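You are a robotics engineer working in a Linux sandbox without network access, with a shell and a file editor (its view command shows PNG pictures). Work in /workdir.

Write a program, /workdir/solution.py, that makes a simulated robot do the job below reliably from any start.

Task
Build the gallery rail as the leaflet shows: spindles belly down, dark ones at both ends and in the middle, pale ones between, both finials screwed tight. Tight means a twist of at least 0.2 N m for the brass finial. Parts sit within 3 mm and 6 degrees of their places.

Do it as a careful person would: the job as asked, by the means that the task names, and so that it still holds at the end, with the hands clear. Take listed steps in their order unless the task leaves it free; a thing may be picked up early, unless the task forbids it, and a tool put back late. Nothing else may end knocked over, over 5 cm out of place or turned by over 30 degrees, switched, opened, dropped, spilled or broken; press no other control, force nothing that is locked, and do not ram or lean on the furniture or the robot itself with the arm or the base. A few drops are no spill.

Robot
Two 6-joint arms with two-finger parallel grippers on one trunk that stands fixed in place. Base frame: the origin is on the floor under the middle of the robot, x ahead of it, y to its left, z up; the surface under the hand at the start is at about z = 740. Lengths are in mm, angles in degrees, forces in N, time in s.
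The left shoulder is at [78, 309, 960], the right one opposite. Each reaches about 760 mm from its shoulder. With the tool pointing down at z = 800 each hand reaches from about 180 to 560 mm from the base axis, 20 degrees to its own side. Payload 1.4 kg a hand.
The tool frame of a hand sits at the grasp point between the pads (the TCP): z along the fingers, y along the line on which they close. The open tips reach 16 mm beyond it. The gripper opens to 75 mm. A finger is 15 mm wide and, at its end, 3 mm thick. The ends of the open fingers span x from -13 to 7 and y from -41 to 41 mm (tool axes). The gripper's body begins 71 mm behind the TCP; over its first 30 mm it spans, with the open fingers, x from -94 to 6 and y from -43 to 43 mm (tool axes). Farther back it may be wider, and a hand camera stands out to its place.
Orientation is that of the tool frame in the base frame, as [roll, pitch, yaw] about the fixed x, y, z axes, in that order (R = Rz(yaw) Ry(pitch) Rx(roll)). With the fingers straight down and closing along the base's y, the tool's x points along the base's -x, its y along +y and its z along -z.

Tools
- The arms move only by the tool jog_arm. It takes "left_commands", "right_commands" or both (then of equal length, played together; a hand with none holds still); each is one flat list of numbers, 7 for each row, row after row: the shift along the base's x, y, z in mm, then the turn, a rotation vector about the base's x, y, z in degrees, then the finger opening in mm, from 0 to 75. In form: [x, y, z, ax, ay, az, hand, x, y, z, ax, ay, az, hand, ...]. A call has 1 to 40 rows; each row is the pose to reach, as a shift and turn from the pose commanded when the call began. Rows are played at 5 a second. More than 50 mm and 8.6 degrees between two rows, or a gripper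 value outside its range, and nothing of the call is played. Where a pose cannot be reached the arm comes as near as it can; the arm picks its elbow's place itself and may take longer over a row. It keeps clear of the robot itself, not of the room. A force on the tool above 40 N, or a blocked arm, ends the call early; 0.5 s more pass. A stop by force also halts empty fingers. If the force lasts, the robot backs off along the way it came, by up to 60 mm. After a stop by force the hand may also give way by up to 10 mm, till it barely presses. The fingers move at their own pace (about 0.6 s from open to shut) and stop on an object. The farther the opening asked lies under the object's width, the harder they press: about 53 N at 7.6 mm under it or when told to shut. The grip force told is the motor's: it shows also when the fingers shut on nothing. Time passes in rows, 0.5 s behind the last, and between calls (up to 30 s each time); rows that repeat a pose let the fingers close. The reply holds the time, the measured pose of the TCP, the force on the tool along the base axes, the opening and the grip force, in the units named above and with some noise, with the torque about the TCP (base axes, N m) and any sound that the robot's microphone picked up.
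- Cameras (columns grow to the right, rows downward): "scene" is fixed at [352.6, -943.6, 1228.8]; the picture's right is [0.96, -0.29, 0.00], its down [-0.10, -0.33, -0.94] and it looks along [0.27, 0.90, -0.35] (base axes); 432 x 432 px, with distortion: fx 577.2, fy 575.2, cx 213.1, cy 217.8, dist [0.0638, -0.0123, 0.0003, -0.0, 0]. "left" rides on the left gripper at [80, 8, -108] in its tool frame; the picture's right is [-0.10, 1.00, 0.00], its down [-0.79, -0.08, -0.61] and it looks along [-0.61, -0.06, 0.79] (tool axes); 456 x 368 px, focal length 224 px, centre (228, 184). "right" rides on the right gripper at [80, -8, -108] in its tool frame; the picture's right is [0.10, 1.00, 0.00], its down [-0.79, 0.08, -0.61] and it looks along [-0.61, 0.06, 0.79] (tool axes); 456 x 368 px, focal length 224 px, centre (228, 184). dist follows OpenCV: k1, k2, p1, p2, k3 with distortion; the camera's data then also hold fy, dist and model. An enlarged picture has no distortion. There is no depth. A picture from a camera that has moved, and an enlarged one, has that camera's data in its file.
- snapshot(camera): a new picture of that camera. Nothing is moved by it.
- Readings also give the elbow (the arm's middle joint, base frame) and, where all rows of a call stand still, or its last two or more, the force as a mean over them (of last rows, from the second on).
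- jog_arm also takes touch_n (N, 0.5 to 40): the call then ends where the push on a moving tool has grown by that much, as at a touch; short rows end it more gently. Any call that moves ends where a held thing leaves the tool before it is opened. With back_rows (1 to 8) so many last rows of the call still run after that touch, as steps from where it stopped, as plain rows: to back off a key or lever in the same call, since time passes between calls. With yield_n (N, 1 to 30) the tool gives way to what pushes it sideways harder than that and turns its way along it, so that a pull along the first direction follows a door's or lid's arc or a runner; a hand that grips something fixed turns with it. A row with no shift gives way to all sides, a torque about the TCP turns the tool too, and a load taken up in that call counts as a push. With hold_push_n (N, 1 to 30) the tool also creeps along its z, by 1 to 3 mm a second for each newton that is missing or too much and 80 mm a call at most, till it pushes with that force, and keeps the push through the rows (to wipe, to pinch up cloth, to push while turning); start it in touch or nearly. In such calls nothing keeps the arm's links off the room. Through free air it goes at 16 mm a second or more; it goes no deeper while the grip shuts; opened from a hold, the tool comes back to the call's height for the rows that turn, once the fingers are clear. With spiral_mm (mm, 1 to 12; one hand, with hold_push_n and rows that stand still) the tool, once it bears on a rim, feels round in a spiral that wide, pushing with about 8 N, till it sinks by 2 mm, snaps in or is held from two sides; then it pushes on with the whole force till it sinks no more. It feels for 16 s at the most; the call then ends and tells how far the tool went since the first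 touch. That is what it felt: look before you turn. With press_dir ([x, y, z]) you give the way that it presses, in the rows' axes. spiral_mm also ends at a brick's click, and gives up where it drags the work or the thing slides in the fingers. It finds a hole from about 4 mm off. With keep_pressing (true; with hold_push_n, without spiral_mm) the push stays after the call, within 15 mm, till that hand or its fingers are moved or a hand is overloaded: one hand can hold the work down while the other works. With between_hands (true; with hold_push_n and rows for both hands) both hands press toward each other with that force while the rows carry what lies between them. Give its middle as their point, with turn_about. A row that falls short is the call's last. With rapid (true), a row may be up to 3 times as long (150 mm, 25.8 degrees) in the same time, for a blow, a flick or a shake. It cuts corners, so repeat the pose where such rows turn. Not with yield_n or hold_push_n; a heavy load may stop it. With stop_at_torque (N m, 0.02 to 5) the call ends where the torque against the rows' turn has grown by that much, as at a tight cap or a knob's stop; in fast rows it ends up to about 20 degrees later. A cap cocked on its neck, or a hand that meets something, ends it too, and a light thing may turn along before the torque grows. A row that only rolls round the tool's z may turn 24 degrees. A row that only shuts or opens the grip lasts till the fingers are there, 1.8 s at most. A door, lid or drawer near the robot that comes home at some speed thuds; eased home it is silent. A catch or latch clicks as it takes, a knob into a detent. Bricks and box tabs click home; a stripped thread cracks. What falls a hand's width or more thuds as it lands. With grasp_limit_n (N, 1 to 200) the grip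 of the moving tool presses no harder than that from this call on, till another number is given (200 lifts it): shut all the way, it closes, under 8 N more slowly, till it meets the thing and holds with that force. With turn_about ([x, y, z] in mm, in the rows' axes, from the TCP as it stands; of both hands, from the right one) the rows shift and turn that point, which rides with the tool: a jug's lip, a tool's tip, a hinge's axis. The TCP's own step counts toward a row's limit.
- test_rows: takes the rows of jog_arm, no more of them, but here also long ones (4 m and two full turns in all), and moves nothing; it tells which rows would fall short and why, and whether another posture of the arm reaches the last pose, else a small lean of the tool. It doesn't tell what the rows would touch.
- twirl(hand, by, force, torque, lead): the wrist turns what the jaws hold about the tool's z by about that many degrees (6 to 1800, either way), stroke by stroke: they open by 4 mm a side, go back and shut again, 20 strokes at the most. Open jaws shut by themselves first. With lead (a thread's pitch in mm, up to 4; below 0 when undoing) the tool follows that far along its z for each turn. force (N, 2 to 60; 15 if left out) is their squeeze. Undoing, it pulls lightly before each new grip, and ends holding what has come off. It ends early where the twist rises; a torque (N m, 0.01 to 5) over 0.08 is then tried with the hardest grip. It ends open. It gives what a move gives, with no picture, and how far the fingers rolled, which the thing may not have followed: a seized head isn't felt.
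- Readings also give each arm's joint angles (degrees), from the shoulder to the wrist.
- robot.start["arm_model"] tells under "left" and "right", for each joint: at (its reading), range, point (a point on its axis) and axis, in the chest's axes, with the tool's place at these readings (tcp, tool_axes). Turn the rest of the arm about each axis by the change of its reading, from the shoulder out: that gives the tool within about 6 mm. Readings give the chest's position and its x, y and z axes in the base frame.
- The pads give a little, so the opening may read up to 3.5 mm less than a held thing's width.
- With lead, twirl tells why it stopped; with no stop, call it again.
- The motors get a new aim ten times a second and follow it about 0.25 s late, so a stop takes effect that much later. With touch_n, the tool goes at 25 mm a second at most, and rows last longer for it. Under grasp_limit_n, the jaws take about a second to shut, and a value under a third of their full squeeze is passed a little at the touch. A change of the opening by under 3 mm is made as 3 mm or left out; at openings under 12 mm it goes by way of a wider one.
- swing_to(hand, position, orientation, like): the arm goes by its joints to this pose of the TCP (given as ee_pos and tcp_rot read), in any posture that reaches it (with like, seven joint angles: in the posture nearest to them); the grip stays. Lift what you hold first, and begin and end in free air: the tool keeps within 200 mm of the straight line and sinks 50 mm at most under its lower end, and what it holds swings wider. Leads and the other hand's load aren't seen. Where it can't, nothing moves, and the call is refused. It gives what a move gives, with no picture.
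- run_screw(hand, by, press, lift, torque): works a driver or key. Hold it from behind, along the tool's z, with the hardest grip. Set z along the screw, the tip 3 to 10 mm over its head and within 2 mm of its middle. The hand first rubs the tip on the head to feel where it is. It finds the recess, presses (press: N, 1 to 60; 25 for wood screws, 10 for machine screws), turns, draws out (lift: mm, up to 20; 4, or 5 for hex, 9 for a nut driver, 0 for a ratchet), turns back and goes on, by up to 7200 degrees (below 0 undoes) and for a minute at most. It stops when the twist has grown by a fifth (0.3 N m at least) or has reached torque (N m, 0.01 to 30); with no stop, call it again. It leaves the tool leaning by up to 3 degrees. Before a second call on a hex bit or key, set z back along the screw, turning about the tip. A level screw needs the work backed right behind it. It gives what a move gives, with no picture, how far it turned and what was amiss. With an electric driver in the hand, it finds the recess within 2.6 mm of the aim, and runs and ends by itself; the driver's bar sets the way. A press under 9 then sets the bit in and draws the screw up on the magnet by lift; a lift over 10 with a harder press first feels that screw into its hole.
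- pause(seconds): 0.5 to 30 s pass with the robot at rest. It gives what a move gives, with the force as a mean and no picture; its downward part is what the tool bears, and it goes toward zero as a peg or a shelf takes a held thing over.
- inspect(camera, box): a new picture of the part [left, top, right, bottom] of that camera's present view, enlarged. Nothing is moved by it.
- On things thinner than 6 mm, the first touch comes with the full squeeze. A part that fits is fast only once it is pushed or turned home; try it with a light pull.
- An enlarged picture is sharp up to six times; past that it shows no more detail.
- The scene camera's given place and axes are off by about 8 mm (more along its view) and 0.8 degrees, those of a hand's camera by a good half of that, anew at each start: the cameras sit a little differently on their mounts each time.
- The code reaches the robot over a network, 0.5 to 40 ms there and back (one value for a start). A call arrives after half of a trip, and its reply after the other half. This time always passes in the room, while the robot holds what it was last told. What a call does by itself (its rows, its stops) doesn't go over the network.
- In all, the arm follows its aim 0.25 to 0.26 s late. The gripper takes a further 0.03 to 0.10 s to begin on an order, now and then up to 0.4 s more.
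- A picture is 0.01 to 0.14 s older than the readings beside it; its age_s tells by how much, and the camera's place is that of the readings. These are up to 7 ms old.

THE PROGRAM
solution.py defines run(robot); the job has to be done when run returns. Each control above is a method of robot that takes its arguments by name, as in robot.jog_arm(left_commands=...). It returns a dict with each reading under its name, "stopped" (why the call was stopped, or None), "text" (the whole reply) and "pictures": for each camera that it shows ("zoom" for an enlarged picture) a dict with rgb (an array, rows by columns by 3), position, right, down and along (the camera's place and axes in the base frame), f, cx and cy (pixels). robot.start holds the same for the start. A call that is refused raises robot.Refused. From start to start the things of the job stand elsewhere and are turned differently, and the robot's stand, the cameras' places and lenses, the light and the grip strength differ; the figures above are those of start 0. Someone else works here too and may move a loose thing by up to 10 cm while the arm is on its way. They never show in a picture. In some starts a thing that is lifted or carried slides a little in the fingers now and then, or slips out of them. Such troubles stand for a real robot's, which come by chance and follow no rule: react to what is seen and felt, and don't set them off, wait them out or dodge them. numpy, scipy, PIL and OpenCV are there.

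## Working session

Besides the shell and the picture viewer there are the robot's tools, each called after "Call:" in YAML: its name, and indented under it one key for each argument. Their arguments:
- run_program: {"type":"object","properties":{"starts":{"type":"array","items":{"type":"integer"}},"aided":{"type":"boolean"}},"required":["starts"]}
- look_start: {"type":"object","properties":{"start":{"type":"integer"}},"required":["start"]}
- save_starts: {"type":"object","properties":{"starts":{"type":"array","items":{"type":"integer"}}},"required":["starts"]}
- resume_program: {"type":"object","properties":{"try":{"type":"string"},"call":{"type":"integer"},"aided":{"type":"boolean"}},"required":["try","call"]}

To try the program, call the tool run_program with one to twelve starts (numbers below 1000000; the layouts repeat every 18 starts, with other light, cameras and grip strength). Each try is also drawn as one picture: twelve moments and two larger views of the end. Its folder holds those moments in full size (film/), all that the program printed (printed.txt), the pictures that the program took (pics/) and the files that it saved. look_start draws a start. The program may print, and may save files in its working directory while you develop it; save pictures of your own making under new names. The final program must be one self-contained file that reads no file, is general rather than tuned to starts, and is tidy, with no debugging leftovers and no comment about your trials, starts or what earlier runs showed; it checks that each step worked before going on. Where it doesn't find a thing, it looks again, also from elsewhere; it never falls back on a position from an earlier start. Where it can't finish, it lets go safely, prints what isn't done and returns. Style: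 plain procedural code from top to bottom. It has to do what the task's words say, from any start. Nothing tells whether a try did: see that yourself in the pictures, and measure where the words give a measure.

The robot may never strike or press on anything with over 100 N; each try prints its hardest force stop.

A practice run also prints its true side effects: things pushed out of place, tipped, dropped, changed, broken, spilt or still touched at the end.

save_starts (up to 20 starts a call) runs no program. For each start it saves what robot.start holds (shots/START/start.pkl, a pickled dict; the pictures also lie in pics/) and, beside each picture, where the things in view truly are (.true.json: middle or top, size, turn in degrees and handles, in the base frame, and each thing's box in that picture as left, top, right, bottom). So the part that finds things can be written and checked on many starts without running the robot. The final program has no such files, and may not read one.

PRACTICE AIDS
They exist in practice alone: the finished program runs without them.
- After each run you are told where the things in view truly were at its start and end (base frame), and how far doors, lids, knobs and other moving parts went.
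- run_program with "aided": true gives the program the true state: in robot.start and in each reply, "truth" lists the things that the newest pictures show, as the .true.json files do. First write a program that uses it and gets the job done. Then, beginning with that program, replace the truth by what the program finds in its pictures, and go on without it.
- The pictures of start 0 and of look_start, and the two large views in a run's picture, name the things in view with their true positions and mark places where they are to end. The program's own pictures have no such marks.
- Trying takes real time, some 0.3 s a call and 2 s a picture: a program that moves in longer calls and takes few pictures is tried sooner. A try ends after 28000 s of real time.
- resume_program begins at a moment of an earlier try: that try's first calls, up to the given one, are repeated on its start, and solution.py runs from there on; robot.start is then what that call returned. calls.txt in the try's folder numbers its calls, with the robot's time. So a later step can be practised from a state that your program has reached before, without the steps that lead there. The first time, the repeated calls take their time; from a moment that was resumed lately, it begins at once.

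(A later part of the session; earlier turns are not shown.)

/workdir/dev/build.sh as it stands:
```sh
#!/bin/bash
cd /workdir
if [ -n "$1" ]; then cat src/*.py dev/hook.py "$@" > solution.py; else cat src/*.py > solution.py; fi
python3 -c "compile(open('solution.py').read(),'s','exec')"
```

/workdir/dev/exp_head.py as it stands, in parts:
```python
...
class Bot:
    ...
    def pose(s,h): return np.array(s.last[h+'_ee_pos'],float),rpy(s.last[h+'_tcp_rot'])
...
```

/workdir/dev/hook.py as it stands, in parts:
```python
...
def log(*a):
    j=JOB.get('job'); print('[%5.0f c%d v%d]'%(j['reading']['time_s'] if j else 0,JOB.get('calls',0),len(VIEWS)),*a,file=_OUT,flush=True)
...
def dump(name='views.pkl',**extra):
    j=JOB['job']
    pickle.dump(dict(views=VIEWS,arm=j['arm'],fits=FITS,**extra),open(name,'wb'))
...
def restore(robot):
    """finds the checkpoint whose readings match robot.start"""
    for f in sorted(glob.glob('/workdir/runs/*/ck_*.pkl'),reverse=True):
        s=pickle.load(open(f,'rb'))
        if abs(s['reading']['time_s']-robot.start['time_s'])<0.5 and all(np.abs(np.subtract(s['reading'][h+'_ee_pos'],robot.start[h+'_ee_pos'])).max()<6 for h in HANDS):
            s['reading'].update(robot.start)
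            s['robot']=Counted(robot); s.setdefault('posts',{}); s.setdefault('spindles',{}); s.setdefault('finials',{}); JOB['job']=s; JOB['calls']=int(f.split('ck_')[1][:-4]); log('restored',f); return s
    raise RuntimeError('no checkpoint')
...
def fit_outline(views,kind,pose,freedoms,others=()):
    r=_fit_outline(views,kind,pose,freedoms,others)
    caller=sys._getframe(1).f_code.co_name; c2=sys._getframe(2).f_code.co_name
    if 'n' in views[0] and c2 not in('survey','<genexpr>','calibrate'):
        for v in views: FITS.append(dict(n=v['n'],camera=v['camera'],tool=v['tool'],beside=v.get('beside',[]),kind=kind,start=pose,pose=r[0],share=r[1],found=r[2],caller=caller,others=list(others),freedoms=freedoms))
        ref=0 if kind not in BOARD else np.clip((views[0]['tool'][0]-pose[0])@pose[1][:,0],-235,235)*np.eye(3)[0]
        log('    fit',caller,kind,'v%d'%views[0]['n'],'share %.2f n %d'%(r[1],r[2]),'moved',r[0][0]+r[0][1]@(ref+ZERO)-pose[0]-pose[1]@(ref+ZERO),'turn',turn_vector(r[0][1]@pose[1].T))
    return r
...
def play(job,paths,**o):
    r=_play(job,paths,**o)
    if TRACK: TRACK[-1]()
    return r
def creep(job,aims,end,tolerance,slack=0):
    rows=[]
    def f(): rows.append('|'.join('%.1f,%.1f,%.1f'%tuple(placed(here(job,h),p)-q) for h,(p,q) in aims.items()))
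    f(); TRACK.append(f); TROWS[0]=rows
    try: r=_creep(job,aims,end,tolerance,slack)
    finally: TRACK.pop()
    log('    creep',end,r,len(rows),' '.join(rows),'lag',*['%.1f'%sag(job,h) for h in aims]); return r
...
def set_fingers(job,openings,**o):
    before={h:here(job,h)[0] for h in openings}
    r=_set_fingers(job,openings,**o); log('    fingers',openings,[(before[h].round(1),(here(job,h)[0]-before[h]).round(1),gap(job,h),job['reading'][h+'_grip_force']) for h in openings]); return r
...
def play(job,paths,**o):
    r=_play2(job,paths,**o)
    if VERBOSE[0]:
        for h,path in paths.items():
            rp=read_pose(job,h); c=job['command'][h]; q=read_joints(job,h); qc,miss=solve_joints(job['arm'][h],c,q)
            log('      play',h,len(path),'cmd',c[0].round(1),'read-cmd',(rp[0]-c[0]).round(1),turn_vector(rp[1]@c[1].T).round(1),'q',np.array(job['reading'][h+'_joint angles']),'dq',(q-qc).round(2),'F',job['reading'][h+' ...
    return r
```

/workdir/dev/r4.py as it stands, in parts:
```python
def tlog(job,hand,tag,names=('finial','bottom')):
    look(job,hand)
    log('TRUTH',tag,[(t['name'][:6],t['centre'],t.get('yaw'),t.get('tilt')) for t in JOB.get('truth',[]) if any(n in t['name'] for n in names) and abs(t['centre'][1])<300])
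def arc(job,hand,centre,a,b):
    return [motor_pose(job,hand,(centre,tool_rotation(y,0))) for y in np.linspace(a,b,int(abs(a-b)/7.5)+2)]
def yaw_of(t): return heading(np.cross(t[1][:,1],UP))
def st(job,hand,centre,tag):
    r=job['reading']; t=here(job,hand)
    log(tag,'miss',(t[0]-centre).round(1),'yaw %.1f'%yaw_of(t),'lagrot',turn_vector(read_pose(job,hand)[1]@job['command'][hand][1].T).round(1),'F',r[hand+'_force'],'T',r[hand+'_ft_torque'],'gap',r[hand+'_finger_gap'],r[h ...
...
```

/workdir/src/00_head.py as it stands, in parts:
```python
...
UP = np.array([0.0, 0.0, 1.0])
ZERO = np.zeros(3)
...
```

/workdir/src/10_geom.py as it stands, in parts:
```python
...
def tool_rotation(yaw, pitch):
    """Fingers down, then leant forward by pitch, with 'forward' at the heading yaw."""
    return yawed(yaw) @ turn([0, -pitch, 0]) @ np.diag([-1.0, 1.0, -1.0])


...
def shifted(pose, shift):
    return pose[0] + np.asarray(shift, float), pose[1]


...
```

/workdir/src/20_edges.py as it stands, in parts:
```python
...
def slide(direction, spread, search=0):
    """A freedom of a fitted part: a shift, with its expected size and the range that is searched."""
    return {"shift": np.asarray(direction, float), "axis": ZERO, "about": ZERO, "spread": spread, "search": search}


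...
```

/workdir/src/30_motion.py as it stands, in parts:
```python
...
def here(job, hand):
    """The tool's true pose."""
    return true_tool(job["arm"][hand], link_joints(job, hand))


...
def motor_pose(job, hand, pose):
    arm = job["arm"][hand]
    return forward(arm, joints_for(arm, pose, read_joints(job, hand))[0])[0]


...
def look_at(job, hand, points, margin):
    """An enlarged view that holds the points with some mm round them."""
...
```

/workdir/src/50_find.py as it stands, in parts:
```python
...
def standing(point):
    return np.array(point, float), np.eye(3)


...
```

```bash
cd /workdir; cat runs/031_start7/out.txt | cut -c1-220
```

```text
[  362 c364 v0] restored /workdir/runs/030_start7/ck_364.pkl
[  362 c364 v0] -180 [ 18.  16. 112.  57.  91. 126.] -232
[  362 c364 v0] -165 [  23.   23.  102.   60.   91. -126.] -61
[  362 c364 v0] -150 [  24.   25.  100.   60.   91. -126.] -12
[  362 c364 v0] -135 [  24.   27.   97.   61.   91. -111.] 7
[  362 c364 v0] -120 [ 25.  29.  93.  63.  91. -95.] 23
[  362 c364 v0] -105 [ 25.  31.  89.  64.  91. -80.] 24
[  362 c364 v0] -90 [ 24.  34.  85.  65.  91. -66.] 23
[  362 c364 v0] -75 [ 23.  36.  82.  67.  91. -52.] 21
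[  362 c364 v0] -60 [ 22.  38.  79.  68.  91. -38.] 20
[  362 c364 v0] -45 [ 21.  39.  76.  69.  91. -24.] 19
[  362 c364 v0] -30 [ 20.  40.  75.  69.  91. -10.] 19
[  362 c364 v0] -15 [18. 40. 75. 70. 91.  3.] 18
[  362 c364 v0] 0 [17. 40. 76. 69. 91. 17.] 19
[  362 c364 v0] 15 [15. 39. 77. 68. 91. 30.] 20
[  362 c364 v0] 30 [14. 37. 80. 67. 91. 44.] 21
[  362 c364 v0] 45 [13. 35. 83. 66. 91. 58.] 22
[  362 c364 v0] 60 [12. 33. 87. 65. 91. 72.] 23
[  362 c364 v0] 75 [12. 30. 91. 63. 91. 87.] 25
[  362 c364 v0] 90 [ 12.  28.  95.  62.  91. 102.] 16
[  362 c364 v0] 105 [ 13.  26.  98.  61.  91. 118.] 0
[  362 c364 v0] 120 [ 14.  24. 101.  60.  91. 126.] -34
[  362 c364 v0] 135 [ 15.  22. 104.  59.  91. 126.] -83
[  362 c364 v0] 150 [ 16.  20. 106.  58.  91. 126.] -133
[  362 c364 v0] 165 [ 17.  18. 109.  58.  91. 126.] -183
[  364 c366 v0]     fingers {'left': 37} [(array([430.2, 175.7, 873.7]), array([ 0.6, -0.1,  0. ]), 36.9, 0.0)]
[  367 c367 v0] back miss [-0.7 -0.9 -1.6] yaw 59.6 lagrot [-0.   0.4 -0.3] F [2.8, 0.0, -0.9] T [0.03, 0.02, 0.0] gap 36.9 0.0
[  368 c368 v0]     fingers {'left': 0} [(array([429.8, 174.7, 871.9]), array([ 0.1, -0.4,  0.1]), 24.7, 55.3)]
[  368 c368 v0] shut miss [-0.6 -1.2 -1.4] yaw 59.7 lagrot [-0.2  0.4 -0.2] F [1.5, -1.5, 0.1] T [0.05, 0.12, -0.01] gap 24.7 55.3
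[  375 c369 v0] turned None miss [ 0.6  3.4 -2. ] yaw -89.2 lagrot [0.3 0.1 0.7] F [2.6, -1.3, 0.9] T [0.06, 0.0, 0.05] gap 24.7 54.8
[  375 c370 v1] TRUTH 0 [('bottom', [417.0, -34.0, 798.0], -90.0, 0), ('brass ', [416.0, 181.0, 867.0], -130.0, 0)]
[  376 c371 v1]     fingers {'left': 37} [(array([431. , 179.1, 871.5]), array([ 0. , -0.2, -1. ]), 36.7, 0.0)]
[  381 c372 v1] back miss [ 0.1 -2.3 -1.5] yaw 59.7 lagrot [ 0.   0.5 -0.2] F [2.0, 0.0, 0.4] T [-0.01, 0.02, -0.06] gap 36.7 0.0
[  382 c373 v1]     fingers {'left': 0} [(array([430.6, 173.3, 870. ]), array([-0.4,  0.4, -0.1]), 24.5, 54.7)]
[  382 c373 v1] shut miss [-0.3 -1.9 -1.7] yaw 59.8 lagrot [ 0.1  0.3 -0.1] F [1.7, -1.6, -0.7] T [0.02, -0.04, -0.02] gap 24.5 54.7
[  389 c374 v1] turned None miss [ 1.2  5.8 -2.1] yaw -89.1 lagrot [0.9 0.3 0.7] F [1.8, 0.7, 1.2] T [-0.08, 0.08, 0.04] gap 24.5 54.8
[  389 c375 v2] TRUTH 1 [('bottom', [417.0, -34.0, 798.0], -90.0, 0), ('brass ', [416.0, 181.0, 867.0], 81.0, 0)]
[  390 c376 v2]     fingers {'left': 37} [(array([431.6, 181.4, 869.4]), array([-0.5, -1.3, -0.1]), 36.7, 0.0)]
[  395 c377 v2] back miss [-1.2 -1.2 -1.3] yaw 59.5 lagrot [ 0.1  0.3 -0.4] F [-1.2, 0.8, 0.7] T [0.02, 0.03, -0.06] gap 36.7 0.2
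[  396 c378 v2]     fingers {'left': 0} [(array([429.2, 174.4, 868.1]), array([0.3, 0. , 0.1]), 24.5, 54.2)]
[  396 c378 v2] shut miss [-0.9 -1.1 -1.2] yaw 59.6 lagrot [-0.1  0.3 -0.3] F [0.8, -0.6, -0.2] T [-0.04, 0.09, -0.04] gap 24.5 54.2
[  403 c379 v2] turned None miss [ 1.7  6.3 -1.7] yaw -89.1 lagrot [ 0.8 -0.   0.8] F [3.6, 1.3, 0.6] T [0.05, 0.08, 0.03] gap 24.5 55.3
[  403 c380 v3] TRUTH 2 [('bottom', [418.0, -33.0, 798.0], -90.0, 0), ('brass ', [417.0, 182.0, 866.0], -67.0, 0)]
[  404 c381 v3]     fingers {'left': 37} [(array([432.2, 181.9, 867.7]), array([-2.3, -4.1, -0.8]), 36.5, 0.1)]
[  409 c382 v3] back miss [-0.1 -2.2 -1.7] yaw 59.7 lagrot [ 0.   0.5 -0.2] F [-0.8, -0.1, -1.2] T [0.05, -0.02, -0.01] gap 36.5 0.1
[  410 c383 v3]     fingers {'left': 0} [(array([430.4, 173.4, 866.1]), array([-0.3,  0.4, -0.1]), 24.3, 55.1)]
[  410 c383 v3] shut miss [-0.3 -1.8 -1.8] yaw 59.8 lagrot [-0.2  0.4 -0.1] F [1.3, -1.8, -0.6] T [0.09, 0.01, -0.05] gap 24.3 55.1
[  417 c384 v3] turned None miss [ 2.4  7.5 -2.2] yaw -89.0 lagrot [ 1.  -0.   0.8] F [0.8, 0.9, 0.5] T [-0.1, 0.12, 0.08] gap 24.3 55.2
[  417 c385 v4] TRUTH 3 [('bottom', [418.0, -33.0, 798.0], -90.0, 0), ('brass ', [418.0, 182.0, 866.0], 145.0, 0)]
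[  418 c386 v4]     fingers {'left': 37} [(array([432.9, 183.1, 865.5]), array([-1.6, -2.9, -0.9]), 37.4, 0.0)]
[  423 c387 v4] back miss [-1.1 -1.7 -1.9] yaw 59.5 lagrot [ 0.   0.5 -0.4] F [1.6, -1.4, -0.8] T [0.02, 0.03, -0.03] gap 37.4 0.1
[  424 c388 v4]     fingers {'left': 0} [(array([429.3, 173.9, 863.5]), array([ 0.7, -0.4,  0.4]), 24.3, 54.6)]
[  424 c388 v4] shut miss [-0.4 -2.1 -1.5] yaw 59.7 lagrot [-0.2  0.3 -0.2] F [1.6, 0.8, 0.0] T [-0.15, 0.02, -0.03] gap 24.3 54.6
[  431 c389 v4] turned None miss [ 2.9  7.1 -1.7] yaw -88.9 lagrot [ 1.  -0.1  0.9] F [4.5, 0.6, 0.6] T [-0.19, 0.11, 0.02] gap 24.3 55.2
[  431 c390 v5] TRUTH 4 [('bottom', [419.0, -34.0, 798.0], -90.0, 1), ('brass ', [418.0, 181.0, 866.0], -3.0, 1)]
[  433 c391 v5]     fingers {'left': 37} [(array([433.4, 182.7, 863.8]), array([-1.1, -2.4, -1.2]), 37.4, 0.1)]
[  438 c392 v5] back miss [-0.2 -1.  -1.6] yaw 59.7 lagrot [-0.1  0.3 -0.2] F [3.3, -1.0, 0.3] T [0.04, 0.03, -0.01] gap 37.4 0.1
[  439 c393 v5]     fingers {'left': 0} [(array([430.3, 174.6, 862.1]), array([ 0.9, -0.5,  0.1]), 24.1, 55.0)]
[  439 c393 v5] shut miss [ 0.7 -1.5 -1.5] yaw 59.8 lagrot [-0.2  0.  -0.2] F [1.9, -0.1, 0.3] T [-0.06, 0.09, -0.02] gap 24.1 55.0
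[  446 c394 v5] turned None miss [ 2.7  6.4 -2.4] yaw -88.9 lagrot [ 0.7 -0.1  1. ] F [2.2, 1.4, 1.0] T [-0.14, 0.04, 0.06] gap 24.1 55.1
[  446 c395 v6] TRUTH 5 [('bottom', [418.0, -33.0, 798.0], -90.0, 0), ('brass ', [418.0, 182.0, 865.0], -151.0, 0)]
[  447 c396 v6]     fingers {'left': 37} [(array([433.1, 182. , 861.3]), array([ 0.2, -1.4, -0.4]), 37.0, 0.1)]
[  452 c397 v6] back miss [ 0.3 -1.7 -0.9] yaw 59.6 lagrot [-0.1  0.3 -0.3] F [2.0, -0.1, 0.9] T [-0.01, -0.01, 0.0] gap 37.0 0.0
[  453 c398 v6]     fingers {'left': 0} [(array([430.8, 173.9, 860.4]), array([-0.1,  0.4,  0.6]), 24.1, 55.0)]
[  453 c398 v6] shut miss [ 0.2 -1.3 -0.3] yaw 59.7 lagrot [-0.3  0.1 -0.2] F [1.2, -0.2, 1.0] T [0.01, 0.1, -0.02] gap 24.1 55.0
[  460 c399 v6] turned None miss [ 2.   6.4 -0.5] yaw -88.7 lagrot [0.6 0.1 1.2] F [2.7, -0.4, 0.5] T [-0.03, 0.14, 0.06] gap 24.1 55.4
[  460 c400 v7] TRUTH 6 [('bottom', [418.0, -33.0, 798.0], -90.0, 0), ('brass ', [417.0, 182.0, 865.0], 61.0, 0)]
[  461 c401 v7]     fingers {'left': 37} [(array([432.4, 182. , 860.8]), array([-1.1, -0.9, -1.6]), 37.2, 0.1)]
[  466 c402 v7] back miss [-0.7 -2.  -0.4] yaw 59.7 lagrot [-0.   0.4 -0.2] F [3.1, -0.1, 0.3] T [-0.07, 0.04, -0.05] gap 37.2 0.0
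[  467 c403 v7]     fingers {'left': 0} [(array([429.7, 173.6, 860.4]), array([0.5, 0.3, 0.4]), 23.9, 55.4)]
[  467 c403 v7] shut miss [-0.2 -1.8 -0.1] yaw 59.9 lagrot [-0.2  0.   0. ] F [-1.2, -0.8, -0.9] T [0.08, 0.12, -0.03] gap 23.9 55.4
[  475 c404 v7] turned None miss [ 2.   5.1 -0.6] yaw -88.7 lagrot [ 1.1 -0.1  1.1] F [3.6, 0.1, 1.8] T [-0.07, 0.1, 0.08] gap 23.8 54.5
[  475 c405 v8] TRUTH 7 [('bottom', [418.0, -35.0, 798.0], -90.0, 0), ('brass ', [417.0, 180.0, 864.0], -87.0, 0)]
[  476 c406 v8]     fingers {'left': 37} [(array([432.4, 180.7, 860.2]), array([-0.5, -1. , -1.6]), 36.9, 0.1)]
[  481 c407 v8] back miss [ 1.  -0.9  0.2] yaw 59.5 lagrot [ 0.   0.  -0.4] F [1.8, 0.2, 1.1] T [0.0, 0.01, 0.0] gap 36.9 0.0
[  482 c408 v8]     fingers {'left': 0} [(array([431.5, 174.7, 860.4]), array([-0.6, -0.2,  0.4]), 24.3, 55.8)]
[  482 c408 v8] shut miss [ 0.4 -1.   0.6] yaw 59.8 lagrot [-0.   0.2 -0.2] F [3.1, -1.2, 1.6] T [-0.04, 0.01, 0.02] gap 24.3 55.8
[  491 c409 v8] turned None miss [2.1 5.7 0.1] yaw -88.6 lagrot [ 0.7 -0.2  1.3] F [2.9, -0.4, 2.0] T [-0.11, 0.11, 0.13] gap 23.8 55.2
[  491 c410 v9] TRUTH 8 [('bottom', [418.0, -32.0, 798.0], -90.0, 0), ('brass ', [417.0, 183.0, 864.0], 125.0, 0)]
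[  492 c411 v9]     fingers {'left': 37} [(array([432.6, 181.3, 860.3]), array([-1.5, -2.2, -2.3]), 36.9, 0.1)]
[  497 c412 v9] back miss [ 0.2 -1.6  0.1] yaw 59.6 lagrot [-0.3  0.1 -0.3] F [-0.2, 0.4, 0.3] T [-0.02, -0.01, -0.01] gap 36.9 0.0
[  498 c413 v9]     fingers {'left': 0} [(array([430.7, 174. , 860.3]), array([-1. ,  0.6,  0.2]), 24.1, 55.6)]
[  498 c413 v9] shut miss [-0.8 -1.   0.3] yaw 59.9 lagrot [-0.1  0.3 -0.1] F [0.6, -0.3, 0.4] T [0.01, 0.15, -0.06] gap 24.1 55.6
[  508 c414 v9] turned None miss [ 2.7  8.3 -0. ] yaw -88.4 lagrot [ 1.4 -0.2  1.4] F [-2.6, 2.7, 1.2] T [-0.01, 0.03, 0.11] gap 23.9 54.4
[  508 c415 v10] TRUTH 9 [('bottom', [419.0, -32.0, 798.0], -90.0, 0), ('brass ', [418.0, 182.0, 863.0], -22.0, 0)]
[  509 c416 v10]     fingers {'left': 37} [(array([433.2, 183.9, 860.2]), array([-1.3, -4.2, -1.6]), 36.9, 0.1)]
[  514 c417 v10] back miss [-0.3 -2.5  0.1] yaw 59.7 lagrot [ 0.   0.5 -0.2] F [2.5, -0.9, 0.3] T [0.01, 0.03, -0.02] gap 36.9 0.1
[  515 c418 v10]     fingers {'left': 0} [(array([430.1, 173.1, 860.2]), array([ 0.4, -0. ,  0.5]), 24.1, 54.4)]
[  515 c418 v10] shut miss [ 0.1 -2.5  0.5] yaw 59.8 lagrot [-0.4  0.1 -0.1] F [0.1, 0.2, -0.8] T [0.03, 0.06, 0.0] gap 24.1 54.4
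[  523 c419 v10] turned None miss [3.  8.8 0.2] yaw -88.5 lagrot [ 1.2 -0.5  1.3] F [1.2, 1.5, 1.9] T [-0.04, 0.07, 0.09] gap 23.9 54.9
[  523 c420 v11] TRUTH 10 [('bottom', [419.0, -33.0, 798.0], -90.0, 1), ('brass ', [418.0, 182.0, 863.0], -170.0, 1)]
[  524 c421 v11]     fingers {'left': 37} [(array([433.5, 184.4, 860.3]), array([-1.3, -4.3, -0.6]), 36.9, 0.1)]
[  529 c422 v11] back miss [-0.3 -2.8 -0. ] yaw 59.6 lagrot [-0.2  0.3 -0.3] F [0.2, -0.2, 0.6] T [-0.04, 0.03, -0.02] gap 36.9 0.1
[  530 c423 v11]     fingers {'left': 0} [(array([430.1, 172.8, 860.1]), array([0.4, 0.1, 0.6]), 24.1, 54.5)]
[  530 c423 v11] shut miss [ 0.1 -2.7  0.6] yaw 60.0 lagrot [-0.3  0.1  0.1] F [0.2, -0.4, -0.8] T [-0.2, 0.08, 0.05] gap 24.1 54.5
[  539 c424 v11] turned None miss [ 3.7  9.8 -0. ] yaw -88.4 lagrot [ 1.4 -0.4  1.4] F [2.8, 1.7, 0.9] T [-0.01, 0.07, 0.08] gap 23.9 55.3
[  539 c425 v12] TRUTH 11 [('bottom', [419.0, -32.0, 798.0], -90.0, 1), ('brass ', [419.0, 183.0, 863.0], 43.0, 1)]
[  540 c426 v12]     fingers {'left': 37} [(array([434.2, 185.4, 860.2]), array([-1.7, -5.6, -0.3]), 37.0, 0.1)]
[  545 c427 v12] back miss [ 0.2 -3.4 -0. ] yaw 59.3 lagrot [-0.3  0.2 -0.6] F [2.2, -0.5, -0.2] T [-0.01, 0.03, -0.05] gap 37.0 0.0
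[  546 c428 v12]     fingers {'left': 0} [(array([430.6, 172.2, 860.2]), array([-0. , -0.2,  0.5]), 24.3, 55.0)]
[  546 c428 v12] shut miss [ 0.2 -3.6  0.4] yaw 59.4 lagrot [-0.3  0.3 -0.5] F [1.0, -0.5, -0.2] T [0.05, 0.13, -0.06] gap 24.3 55.0
[  554 c429 v12] turned None miss [3.4 8.1 0.3] yaw -88.8 lagrot [ 1.3 -0.5  1. ] F [2.6, 0.3, 1.7] T [-0.07, 0.07, 0.05] gap 24.1 55.3
[  554 c430 v13] TRUTH 12 [('bottom', [419.0, -36.0, 798.0], -90.0, 1), ('brass ', [419.0, 179.0, 862.0], -105.0, 1)]
[  555 c431 v13]     fingers {'left': 37} [(array([433.9, 183.7, 860.5]), array([-1. , -2.5, -0.6]), 37.0, 0.1)]
[  560 c432 v13] back miss [-0.5 -2.  -0.2] yaw 59.5 lagrot [-0.1  0.3 -0.4] F [-1.3, -0.1, 0.4] T [-0.07, -0.05, -0.05] gap 37.0 0.0
[  561 c433 v13]     fingers {'left': 0} [(array([429.9, 173.6, 860. ]), array([ 0.8, -0.8,  0.4]), 24.5, 55.0)]
[  561 c433 v13] shut miss [ 0.3 -2.8  0.3] yaw 59.7 lagrot [-0.6  0.2 -0.2] F [0.1, -0.1, 0.3] T [-0.1, 0.04, 0.01] gap 24.5 55.0
[  569 c434 v13] turned None miss [2.5 6.8 0. ] yaw -89.3 lagrot [ 0.6 -0.1  0.6] F [2.7, 0.2, 2.1] T [-0.06, 0.07, 0.06] gap 24.5 54.4
[  569 c435 v14] TRUTH 13 [('bottom', [419.0, -34.0, 798.0], -90.0, 1), ('brass ', [418.0, 181.0, 862.0], 108.0, 1)]
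[  570 c436 v14]     fingers {'left': 37} [(array([432.9, 182.4, 860.2]), array([-0.9, -2.7,  0.1]), 36.5, 0.0)]
[  575 c437 v14] back miss [-0.2 -1.2  0.3] yaw 59.3 lagrot [ 0.   0.5 -0.6] F [2.1, -1.1, 1.0] T [0.03, -0.02, -0.04] gap 36.5 0.1
[  576 c438 v14]     fingers {'left': 0} [(array([430.3, 174.4, 860.4]), array([ 1.4, -0.8,  0. ]), 24.1, 55.0)]
[  576 c438 v14] shut miss [ 1.2 -1.9  0.3] yaw 59.5 lagrot [-0.3  0.2 -0.4] F [2.5, -1.2, 0.4] T [0.01, 0.13, -0.02] gap 24.1 55.0
[  576 c439 v14]    < jog_arm stopped in row 15 (left hand): the torque grew by the amount asked; the commanded pose is now the measured one stopped in row 15 (left hand): the torque grew by the amount asked; the command
[  582 c439 v14] turned stopped in row 15 (left hand): the torque grew by the amount asked; the commanded pose is now the measured one miss [-1.1  5.8  0.2] yaw -32.6 lagrot [0. 0. 0.] F [-0.8, -0.7, -1.7] T [0.05, 0.05,
[  582 c440 v15] TRUTH 14 [('bottom', [419.0, -33.0, 798.0], -90.0, 0), ('brass ', [418.0, 182.0, 861.0], 16.0, 0)]
[  582 c440 v15] CHECKPOINT snug 440
```

```bash
cd /workdir; cat > dev/r5.py <<'E'
exec(open('/workdir/dev/r4.py').read())
def run(robot):
    try:
        job=restore(robot); hand='left'
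        set_fingers(job,{hand:37})
        t=here(job,hand); centre=np.array([432.,178,867]); y0=yaw_of(t)
        play(job,{hand:(p:=arc(job,hand,centre,y0,50))+p[-1:]*2}); st(job,hand,centre,'back')
        v=look_at(job,hand,centre,30); pose,share,n=fit_outline([v],'finial',standing(centre-23*UP),[slide(w,5,6) for w in np.eye(3)[:2]])
        centre=pose[0]+23*UP
        creep(job,{hand:(ZERO,centre)},3,0.7)
        set_fingers(job,{hand:0}); st(job,hand,centre,'shut'); tlog(job,hand,'')
        c=job['command'][hand]; off=c[0]-motor_pose(job,hand,(centre,tool_rotation(50,0)))[0]
        for k in range(1,26):
            p=shifted(motor_pose(job,hand,(centre,tool_rotation(50-1.5*k,0))),off)
            play(job,{hand:[p]*3}); st(job,hand,centre,'step %d'%k); tlog(job,hand,k)
            if job['reading'][hand+'_ft_torque'][2]>1.2: break
    except Exception:
        log(traceback.format_exc())
    dump()
E
dev/build.sh dev/r5.py
```

```text
(no output)
```

Call:
resume_program:
  try: "031_start7"
  call: 440
  aided: true

```text
start 7: the program ran to its end; ended at 618 s after 55 calls; force stops 0; side effects: gallery finial0 is still touched; picture: runs/032_start7/film.png
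truly, at the start (base frame, mm): bottom rail middle [599.0, -46.0, 798.0], turned -96.0 degrees; top rail middle [435.0, -55.0, 747.0], turned -89.0 degrees; end post middle [505.0, 189.0, 775.0], turned -50.0 degrees; end post middle [365.0, -156.0, 775.0], turned 176.0 degrees; dark spindle middle [522.0, 255.0, 797.0], turned -85.0 degrees; pale spindle middle [566.0, 259.0, 797.0], turned -85.0 degrees; pale spindle middle [581.0, -352.0, 797.0], turned -96.0 degrees; dark spindle middle [538.0, -347.0, 797.0], turned -96.0 degrees; dark spindle middle [609.0, 263.0, 797.0], turned -85.0 degrees; pale spindle middle [494.0, -343.0, 797.0], turned -96.0 degrees; pale spindle middle [653.0, 267.0, 797.0], turned -85.0 degrees; dark spindle middle [625.0, -357.0, 797.0], turned -96.0 degrees; brass finial middle [499.0, 374.0, 757.0], turned -56.0 degrees; brass finial middle [507.0, -430.0, 757.0], turned -89.0 degrees; spindle block middle [588.0, 261.0, 751.0], turned -85.0 degrees; spindle block middle [560.0, -350.0, 751.0], turned -96.0 degrees
truly, at the end (base frame, mm): bottom rail middle [368.0, -24.0, 798.0], turned -106.0 degrees; top rail middle [367.0, -23.0, 837.0], turned -106.0 degrees; end post middle [428.0, 184.0, 796.0], turned -54.0 degrees; end post middle [309.0, -230.0, 796.0], turned 142.0 degrees; dark spindle middle [522.0, 255.0, 797.0], turned -85.0 degrees; pale spindle middle [566.0, 259.0, 797.0], turned -85.0 degrees; pale spindle middle [581.0, -352.0, 797.0], turned -96.0 degrees; dark spindle middle [538.0, -347.0, 797.0], turned -96.0 degrees; dark spindle middle [609.0, 263.0, 797.0], turned -85.0 degrees; pale spindle middle [494.0, -343.0, 797.0], turned -96.0 degrees; pale spindle middle [653.0, 267.0, 797.0], turned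 -85.0 degrees; dark spindle middle [625.0, -357.0, 797.0], turned -96.0 degrees; brass finial middle [426.0, 183.0, 862.0], turned -16.0 degrees; brass finial middle [507.0, -430.0, 757.0], turned -89.0 degrees; spindle block middle [588.0, 261.0, 751.0], turned -85.0 degrees
```

```bash
cd /workdir && cat runs/032_start7/out.txt | cut -c15-200 | sed -e 's/TRUTH//' | paste - - | cut -c1-330 | sed -e "s/'bottom'/b/; s/'brass '/f/; s/gap[^v]*v[0-9]*\]//" 
```

```text
] restored /workdir/runs/031_start7/ck_440.pkl	]     fingers {'left': 37} [(array([429.8, 181.5, 860.3]), array([ 0.5, -0.4,  0.2]), 37.2, 0.1)]
] back miss [-0.5 -1.9 -3. ] yaw 49.5 lagrot [ 0.2  0.4 -0.4] F [2.1, 0.2, 0.0] T [0.03, -0.01, 0.0] gap 37.2 0.0	]     fit run finial v0 share 0.62 n 94 moved [2.65 0.36 0.  ] turn [0. 0. 0.]
]     creep 3 True 1 -3.1,-2.2,-3.0 lag -2.8	]     fingers {'left': 0} [(array([431.5, 176.1, 864. ]), array([ 0.2, -0.3, -0. ]), 24.5, 54.9)]
] shut miss [-2.9 -2.5 -3. ] yaw 49.7 lagrot [ 0.2  0.5 -0.2] F [1.9, -0.2, 0.4] T [0.0, 0.12, -0.04] gap 24.5 54.9	]   [(b, [419.0, -33.0, 798.0], -90.0, 0), (f, [418.0, 182.0, 861.0], 16.0, 0)]
] step 1 miss [-3.2 -2.4 -2.9] yaw 49.4 lagrot [0.2 0.3 1. ] F [2.0, -0.7, -0.3] T [0.04, 0.13, 0.09] gap 24.5 54.8	]  1 [(b, [419.0, -33.0, 798.0], -90.0, 0), (f, [418.0, 182.0, 861.0], 16.0, 0)]
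] step 2 miss [-3.3 -2.  -2.8] yaw 48.8 lagrot [0.3 0.3 1.8] F [-2.5, 0.8, 0.0] T [0.04, 0.09, 0.17] gap 24.5 55.3	]  2 [(b, [419.0, -33.0, 798.0], -90.0, 0), (f, [418.0, 182.0, 861.0], 15.0, 0)]
] step 3 miss [-3.4 -1.7 -3.1] yaw 47.5 lagrot [0.3 0.2 2. ] F [-1.3, 0.9, -0.2] T [0.02, 0.11, 0.2] gap 24.5 54.8	]  3 [(b, [419.0, -32.0, 798.0], -90.0, 0), (f, [418.0, 183.0, 862.0], 14.0, 0)]
] step 4 miss [-2.9 -2.2 -2.8] yaw 46.3 lagrot [0.3 0.4 2.2] F [-1.1, -0.4, -0.3] T [0.05, 0.08, 0.22] gap 24.5 55.2	]  4 [(b, [419.0, -32.0, 798.0], -90.0, 0), (f, [419.0, 183.0, 861.0], 13.0, 0)]
] step 5 miss [-3.  -1.8 -2.8] yaw 45.1 lagrot [0.3 0.2 2.5] F [0.0, 0.0, 0.0] T [0.01, 0.11, 0.22] gap 24.5 54.9	]  5 [(b, [419.0, -32.0, 798.0], -90.0, 0), (f, [419.0, 183.0, 861.0], 11.0, 0)]
] step 6 miss [-3.1 -1.5 -3. ] yaw 43.6 lagrot [0.4 0.2 2.5] F [-2.3, -0.1, -0.5] T [0.04, 0.08, 0.24] gap 24.5 54.5	]  6 [(b, [419.0, -32.0, 798.0], -90.0, 0), (f, [418.0, 183.0, 861.0], 10.0, 0)]
] step 7 miss [-2.6 -1.2 -3.1] yaw 42.1 lagrot [0.3 0.3 2.5] F [-2.0, -1.1, 0.1] T [0.0, 0.09, 0.3] gap 24.5 55.3	]  7 [(b, [419.0, -31.0, 798.0], -90.0, 0), (f, [419.0, 184.0, 861.0], 9.0, 0)]
] step 8 miss [-2.4 -1.2 -3. ] yaw 40.8 lagrot [0.4 0.3 2.7] F [-2.2, 0.5, 0.7] T [-0.05, 0.11, 0.27] gap 24.5 55.0	0]  8 [(b, [419.0, -31.0, 798.0], -90.0, 0), (f, [419.0, 184.0, 861.0], 7.0, 0)]
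0] step 9 miss [-2.7 -1.  -2.9] yaw 39.5 lagrot [0.4 0.1 2.9] F [-0.8, 0.3, -0.7] T [0.03, 0.11, 0.32] gap 24.7 55.1	1]  9 [(b, [419.0, -31.0, 798.0], -90.0, 0), (f, [419.0, 184.0, 861.0], 6.0, 0)]
1] step 10 miss [-0.1 -1.  -2.6] yaw 38.1 lagrot [ 0.3 -0.1  3. ] F [1.6, -0.3, 0.6] T [0.15, 0.14, 0.3] gap 24.7 54.8	2]  10 [(b, [420.0, -31.0, 798.0], -91.0, 0), (f, [422.0, 184.0, 861.0], 5.0, 0)]
2] step 11 miss [-0.6 -1.  -2.6] yaw 36.6 lagrot [ 0.3 -0.1  3. ] F [1.7, -1.4, -0.6] T [0.08, 0.1, 0.34] gap 24.5 55.3	3]  11 [(b, [420.0, -31.0, 798.0], -91.0, 0), (f, [422.0, 184.0, 862.0], 5.0, 0)]
3] step 12 miss [-0.8 -0.3 -2.9] yaw 35.1 lagrot [ 0.3 -0.1  3. ] F [-2.2, 0.3, -0.5] T [0.04, 0.11, 0.32] gap 24.7 55.2	4]  12 [(b, [416.0, -31.0, 798.0], -92.0, 0), (f, [422.0, 184.0, 862.0], 4.0, 0)]
4] step 13 miss [-0.4  0.  -2.9] yaw 33.8 lagrot [ 0.3 -0.2  3.2] F [-2.7, 0.1, 0.6] T [0.01, 0.09, 0.33] gap 24.7 55.3	5]  13 [(b, [415.0, -30.0, 798.0], -92.0, 0), (f, [422.0, 184.0, 862.0], 2.0, 0)]
5] step 14 miss [ 0.1 -0.2 -2.6] yaw 32.5 lagrot [ 0.3 -0.4  3.4] F [-0.6, 0.7, -0.4] T [-0.05, 0.1, 0.35] gap 24.7 55.0	6]  14 [(b, [416.0, -30.0, 798.0], -92.0, 1), (f, [423.0, 184.0, 862.0], 1.0, 1)]
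6] step 15 miss [ 0.5 -0.9 -2.7] yaw 30.6 lagrot [ 0.3 -0.5  3. ] F [-1.1, 0.4, -0.4] T [-0.12, 0.06, 0.28] gap 24.7 54.9	7]  15 [(b, [410.0, -31.0, 798.0], -94.0, 1), (f, [423.0, 183.0, 862.0], -1.0, 1)]
7] step 16 miss [ 0.3 -0.9 -2.7] yaw 29.3 lagrot [ 0.3 -0.4  3.2] F [-1.0, 0.9, 0.1] T [-0.06, 0.09, 0.29] gap 24.7 54.9	8]  16 [(b, [406.0, -31.0, 798.0], -95.0, 1), (f, [423.0, 183.0, 862.0], -2.0, 1)]
8] step 17 miss [ 0.7 -1.4 -2.7] yaw 27.7 lagrot [ 0.4 -0.4  3.1] F [-0.8, 0.6, -0.5] T [-0.09, 0.07, 0.33] gap 24.7 55.4	9]  17 [(b, [402.0, -31.0, 798.0], -96.0, 1), (f, [424.0, 183.0, 862.0], -4.0, 1)]
9] step 18 miss [ 0.2 -0.7 -2.7] yaw 25.9 lagrot [ 0.2 -0.5  2.8] F [-1.6, -0.5, 0.3] T [0.01, 0.12, 0.29] gap 24.7 55.0	0]  18 [(b, [395.0, -30.0, 798.0], -98.0, 1), (f, [423.0, 183.0, 862.0], -6.0, 1)]
0] step 19 miss [ 1.3 -0.9 -2.7] yaw 25.2 lagrot [ 0.3 -0.5  3.6] F [-0.6, 0.9, 0.1] T [-0.07, 0.08, 0.39] gap 24.7 55.6	1]  19 [(b, [396.0, -30.0, 798.0], -98.0, 1), (f, [425.0, 183.0, 862.0], -6.0, 1)]
1] step 20 miss [ 1.2 -0.9 -2.6] yaw 23.5 lagrot [ 0.3 -0.6  3.4] F [-0.9, 0.9, -0.1] T [-0.02, 0.06, 0.38] gap 24.7 55.1	2]  20 [(b, [391.0, -29.0, 798.0], -99.0, 1), (f, [425.0, 183.0, 862.0], -8.0, 1)]
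2] step 21 miss [ 1.6 -0.9 -2.4] yaw 21.8 lagrot [ 0.2 -0.9  3.2] F [2.7, 0.1, -0.5] T [-0.18, 0.05, 0.36] gap 24.7 55.1	3]  21 [(b, [387.0, -28.0, 798.0], -100.0, 1), (f, [425.0, 183.0, 862.0], -10.0, 1)]
3] step 22 miss [ 1.2 -1.5 -1.9] yaw 20.1 lagrot [ 0.1 -1.   3. ] F [-1.5, 0.5, -0.3] T [-0.07, 0.03, 0.33] gap 24.7 55.1	4]  22 [(b, [381.0, -28.0, 798.0], -102.0, 1), (f, [425.0, 182.0, 862.0], -11.0, 1)]
4] step 23 miss [ 2.7 -1.2 -2.4] yaw 18.4 lagrot [-0.1 -1.2  2.8] F [-1.4, 0.5, 0.2] T [0.03, 0.02, 0.29] gap 24.7 54.8	5]  23 [(b, [378.0, -27.0, 798.0], -104.0, 1), (f, [426.0, 182.0, 862.0], -13.0, 1)]
5] step 24 miss [ 2.5 -0.6 -2.2] yaw 16.8 lagrot [-0.2 -1.3  2.7] F [1.0, 0.5, 0.3] T [-0.16, 0.03, 0.17] gap 24.7 54.7	6]  24 [(b, [373.0, -25.0, 798.0], -105.0, 1), (f, [426.0, 183.0, 862.0], -14.0, 1)]
6] step 25 miss [ 2.4 -0.1 -2.3] yaw 15.5 lagrot [-0.1 -1.2  2.9] F [-0.7, 1.4, -0.3] T [-0.11, 0.11, 0.31] gap 24.7 55.6	7]  25 [(b, [368.0, -24.0, 798.0], -106.0, 1), (f, [426.0, 183.0, 862.0], -16.0, 1)]
```

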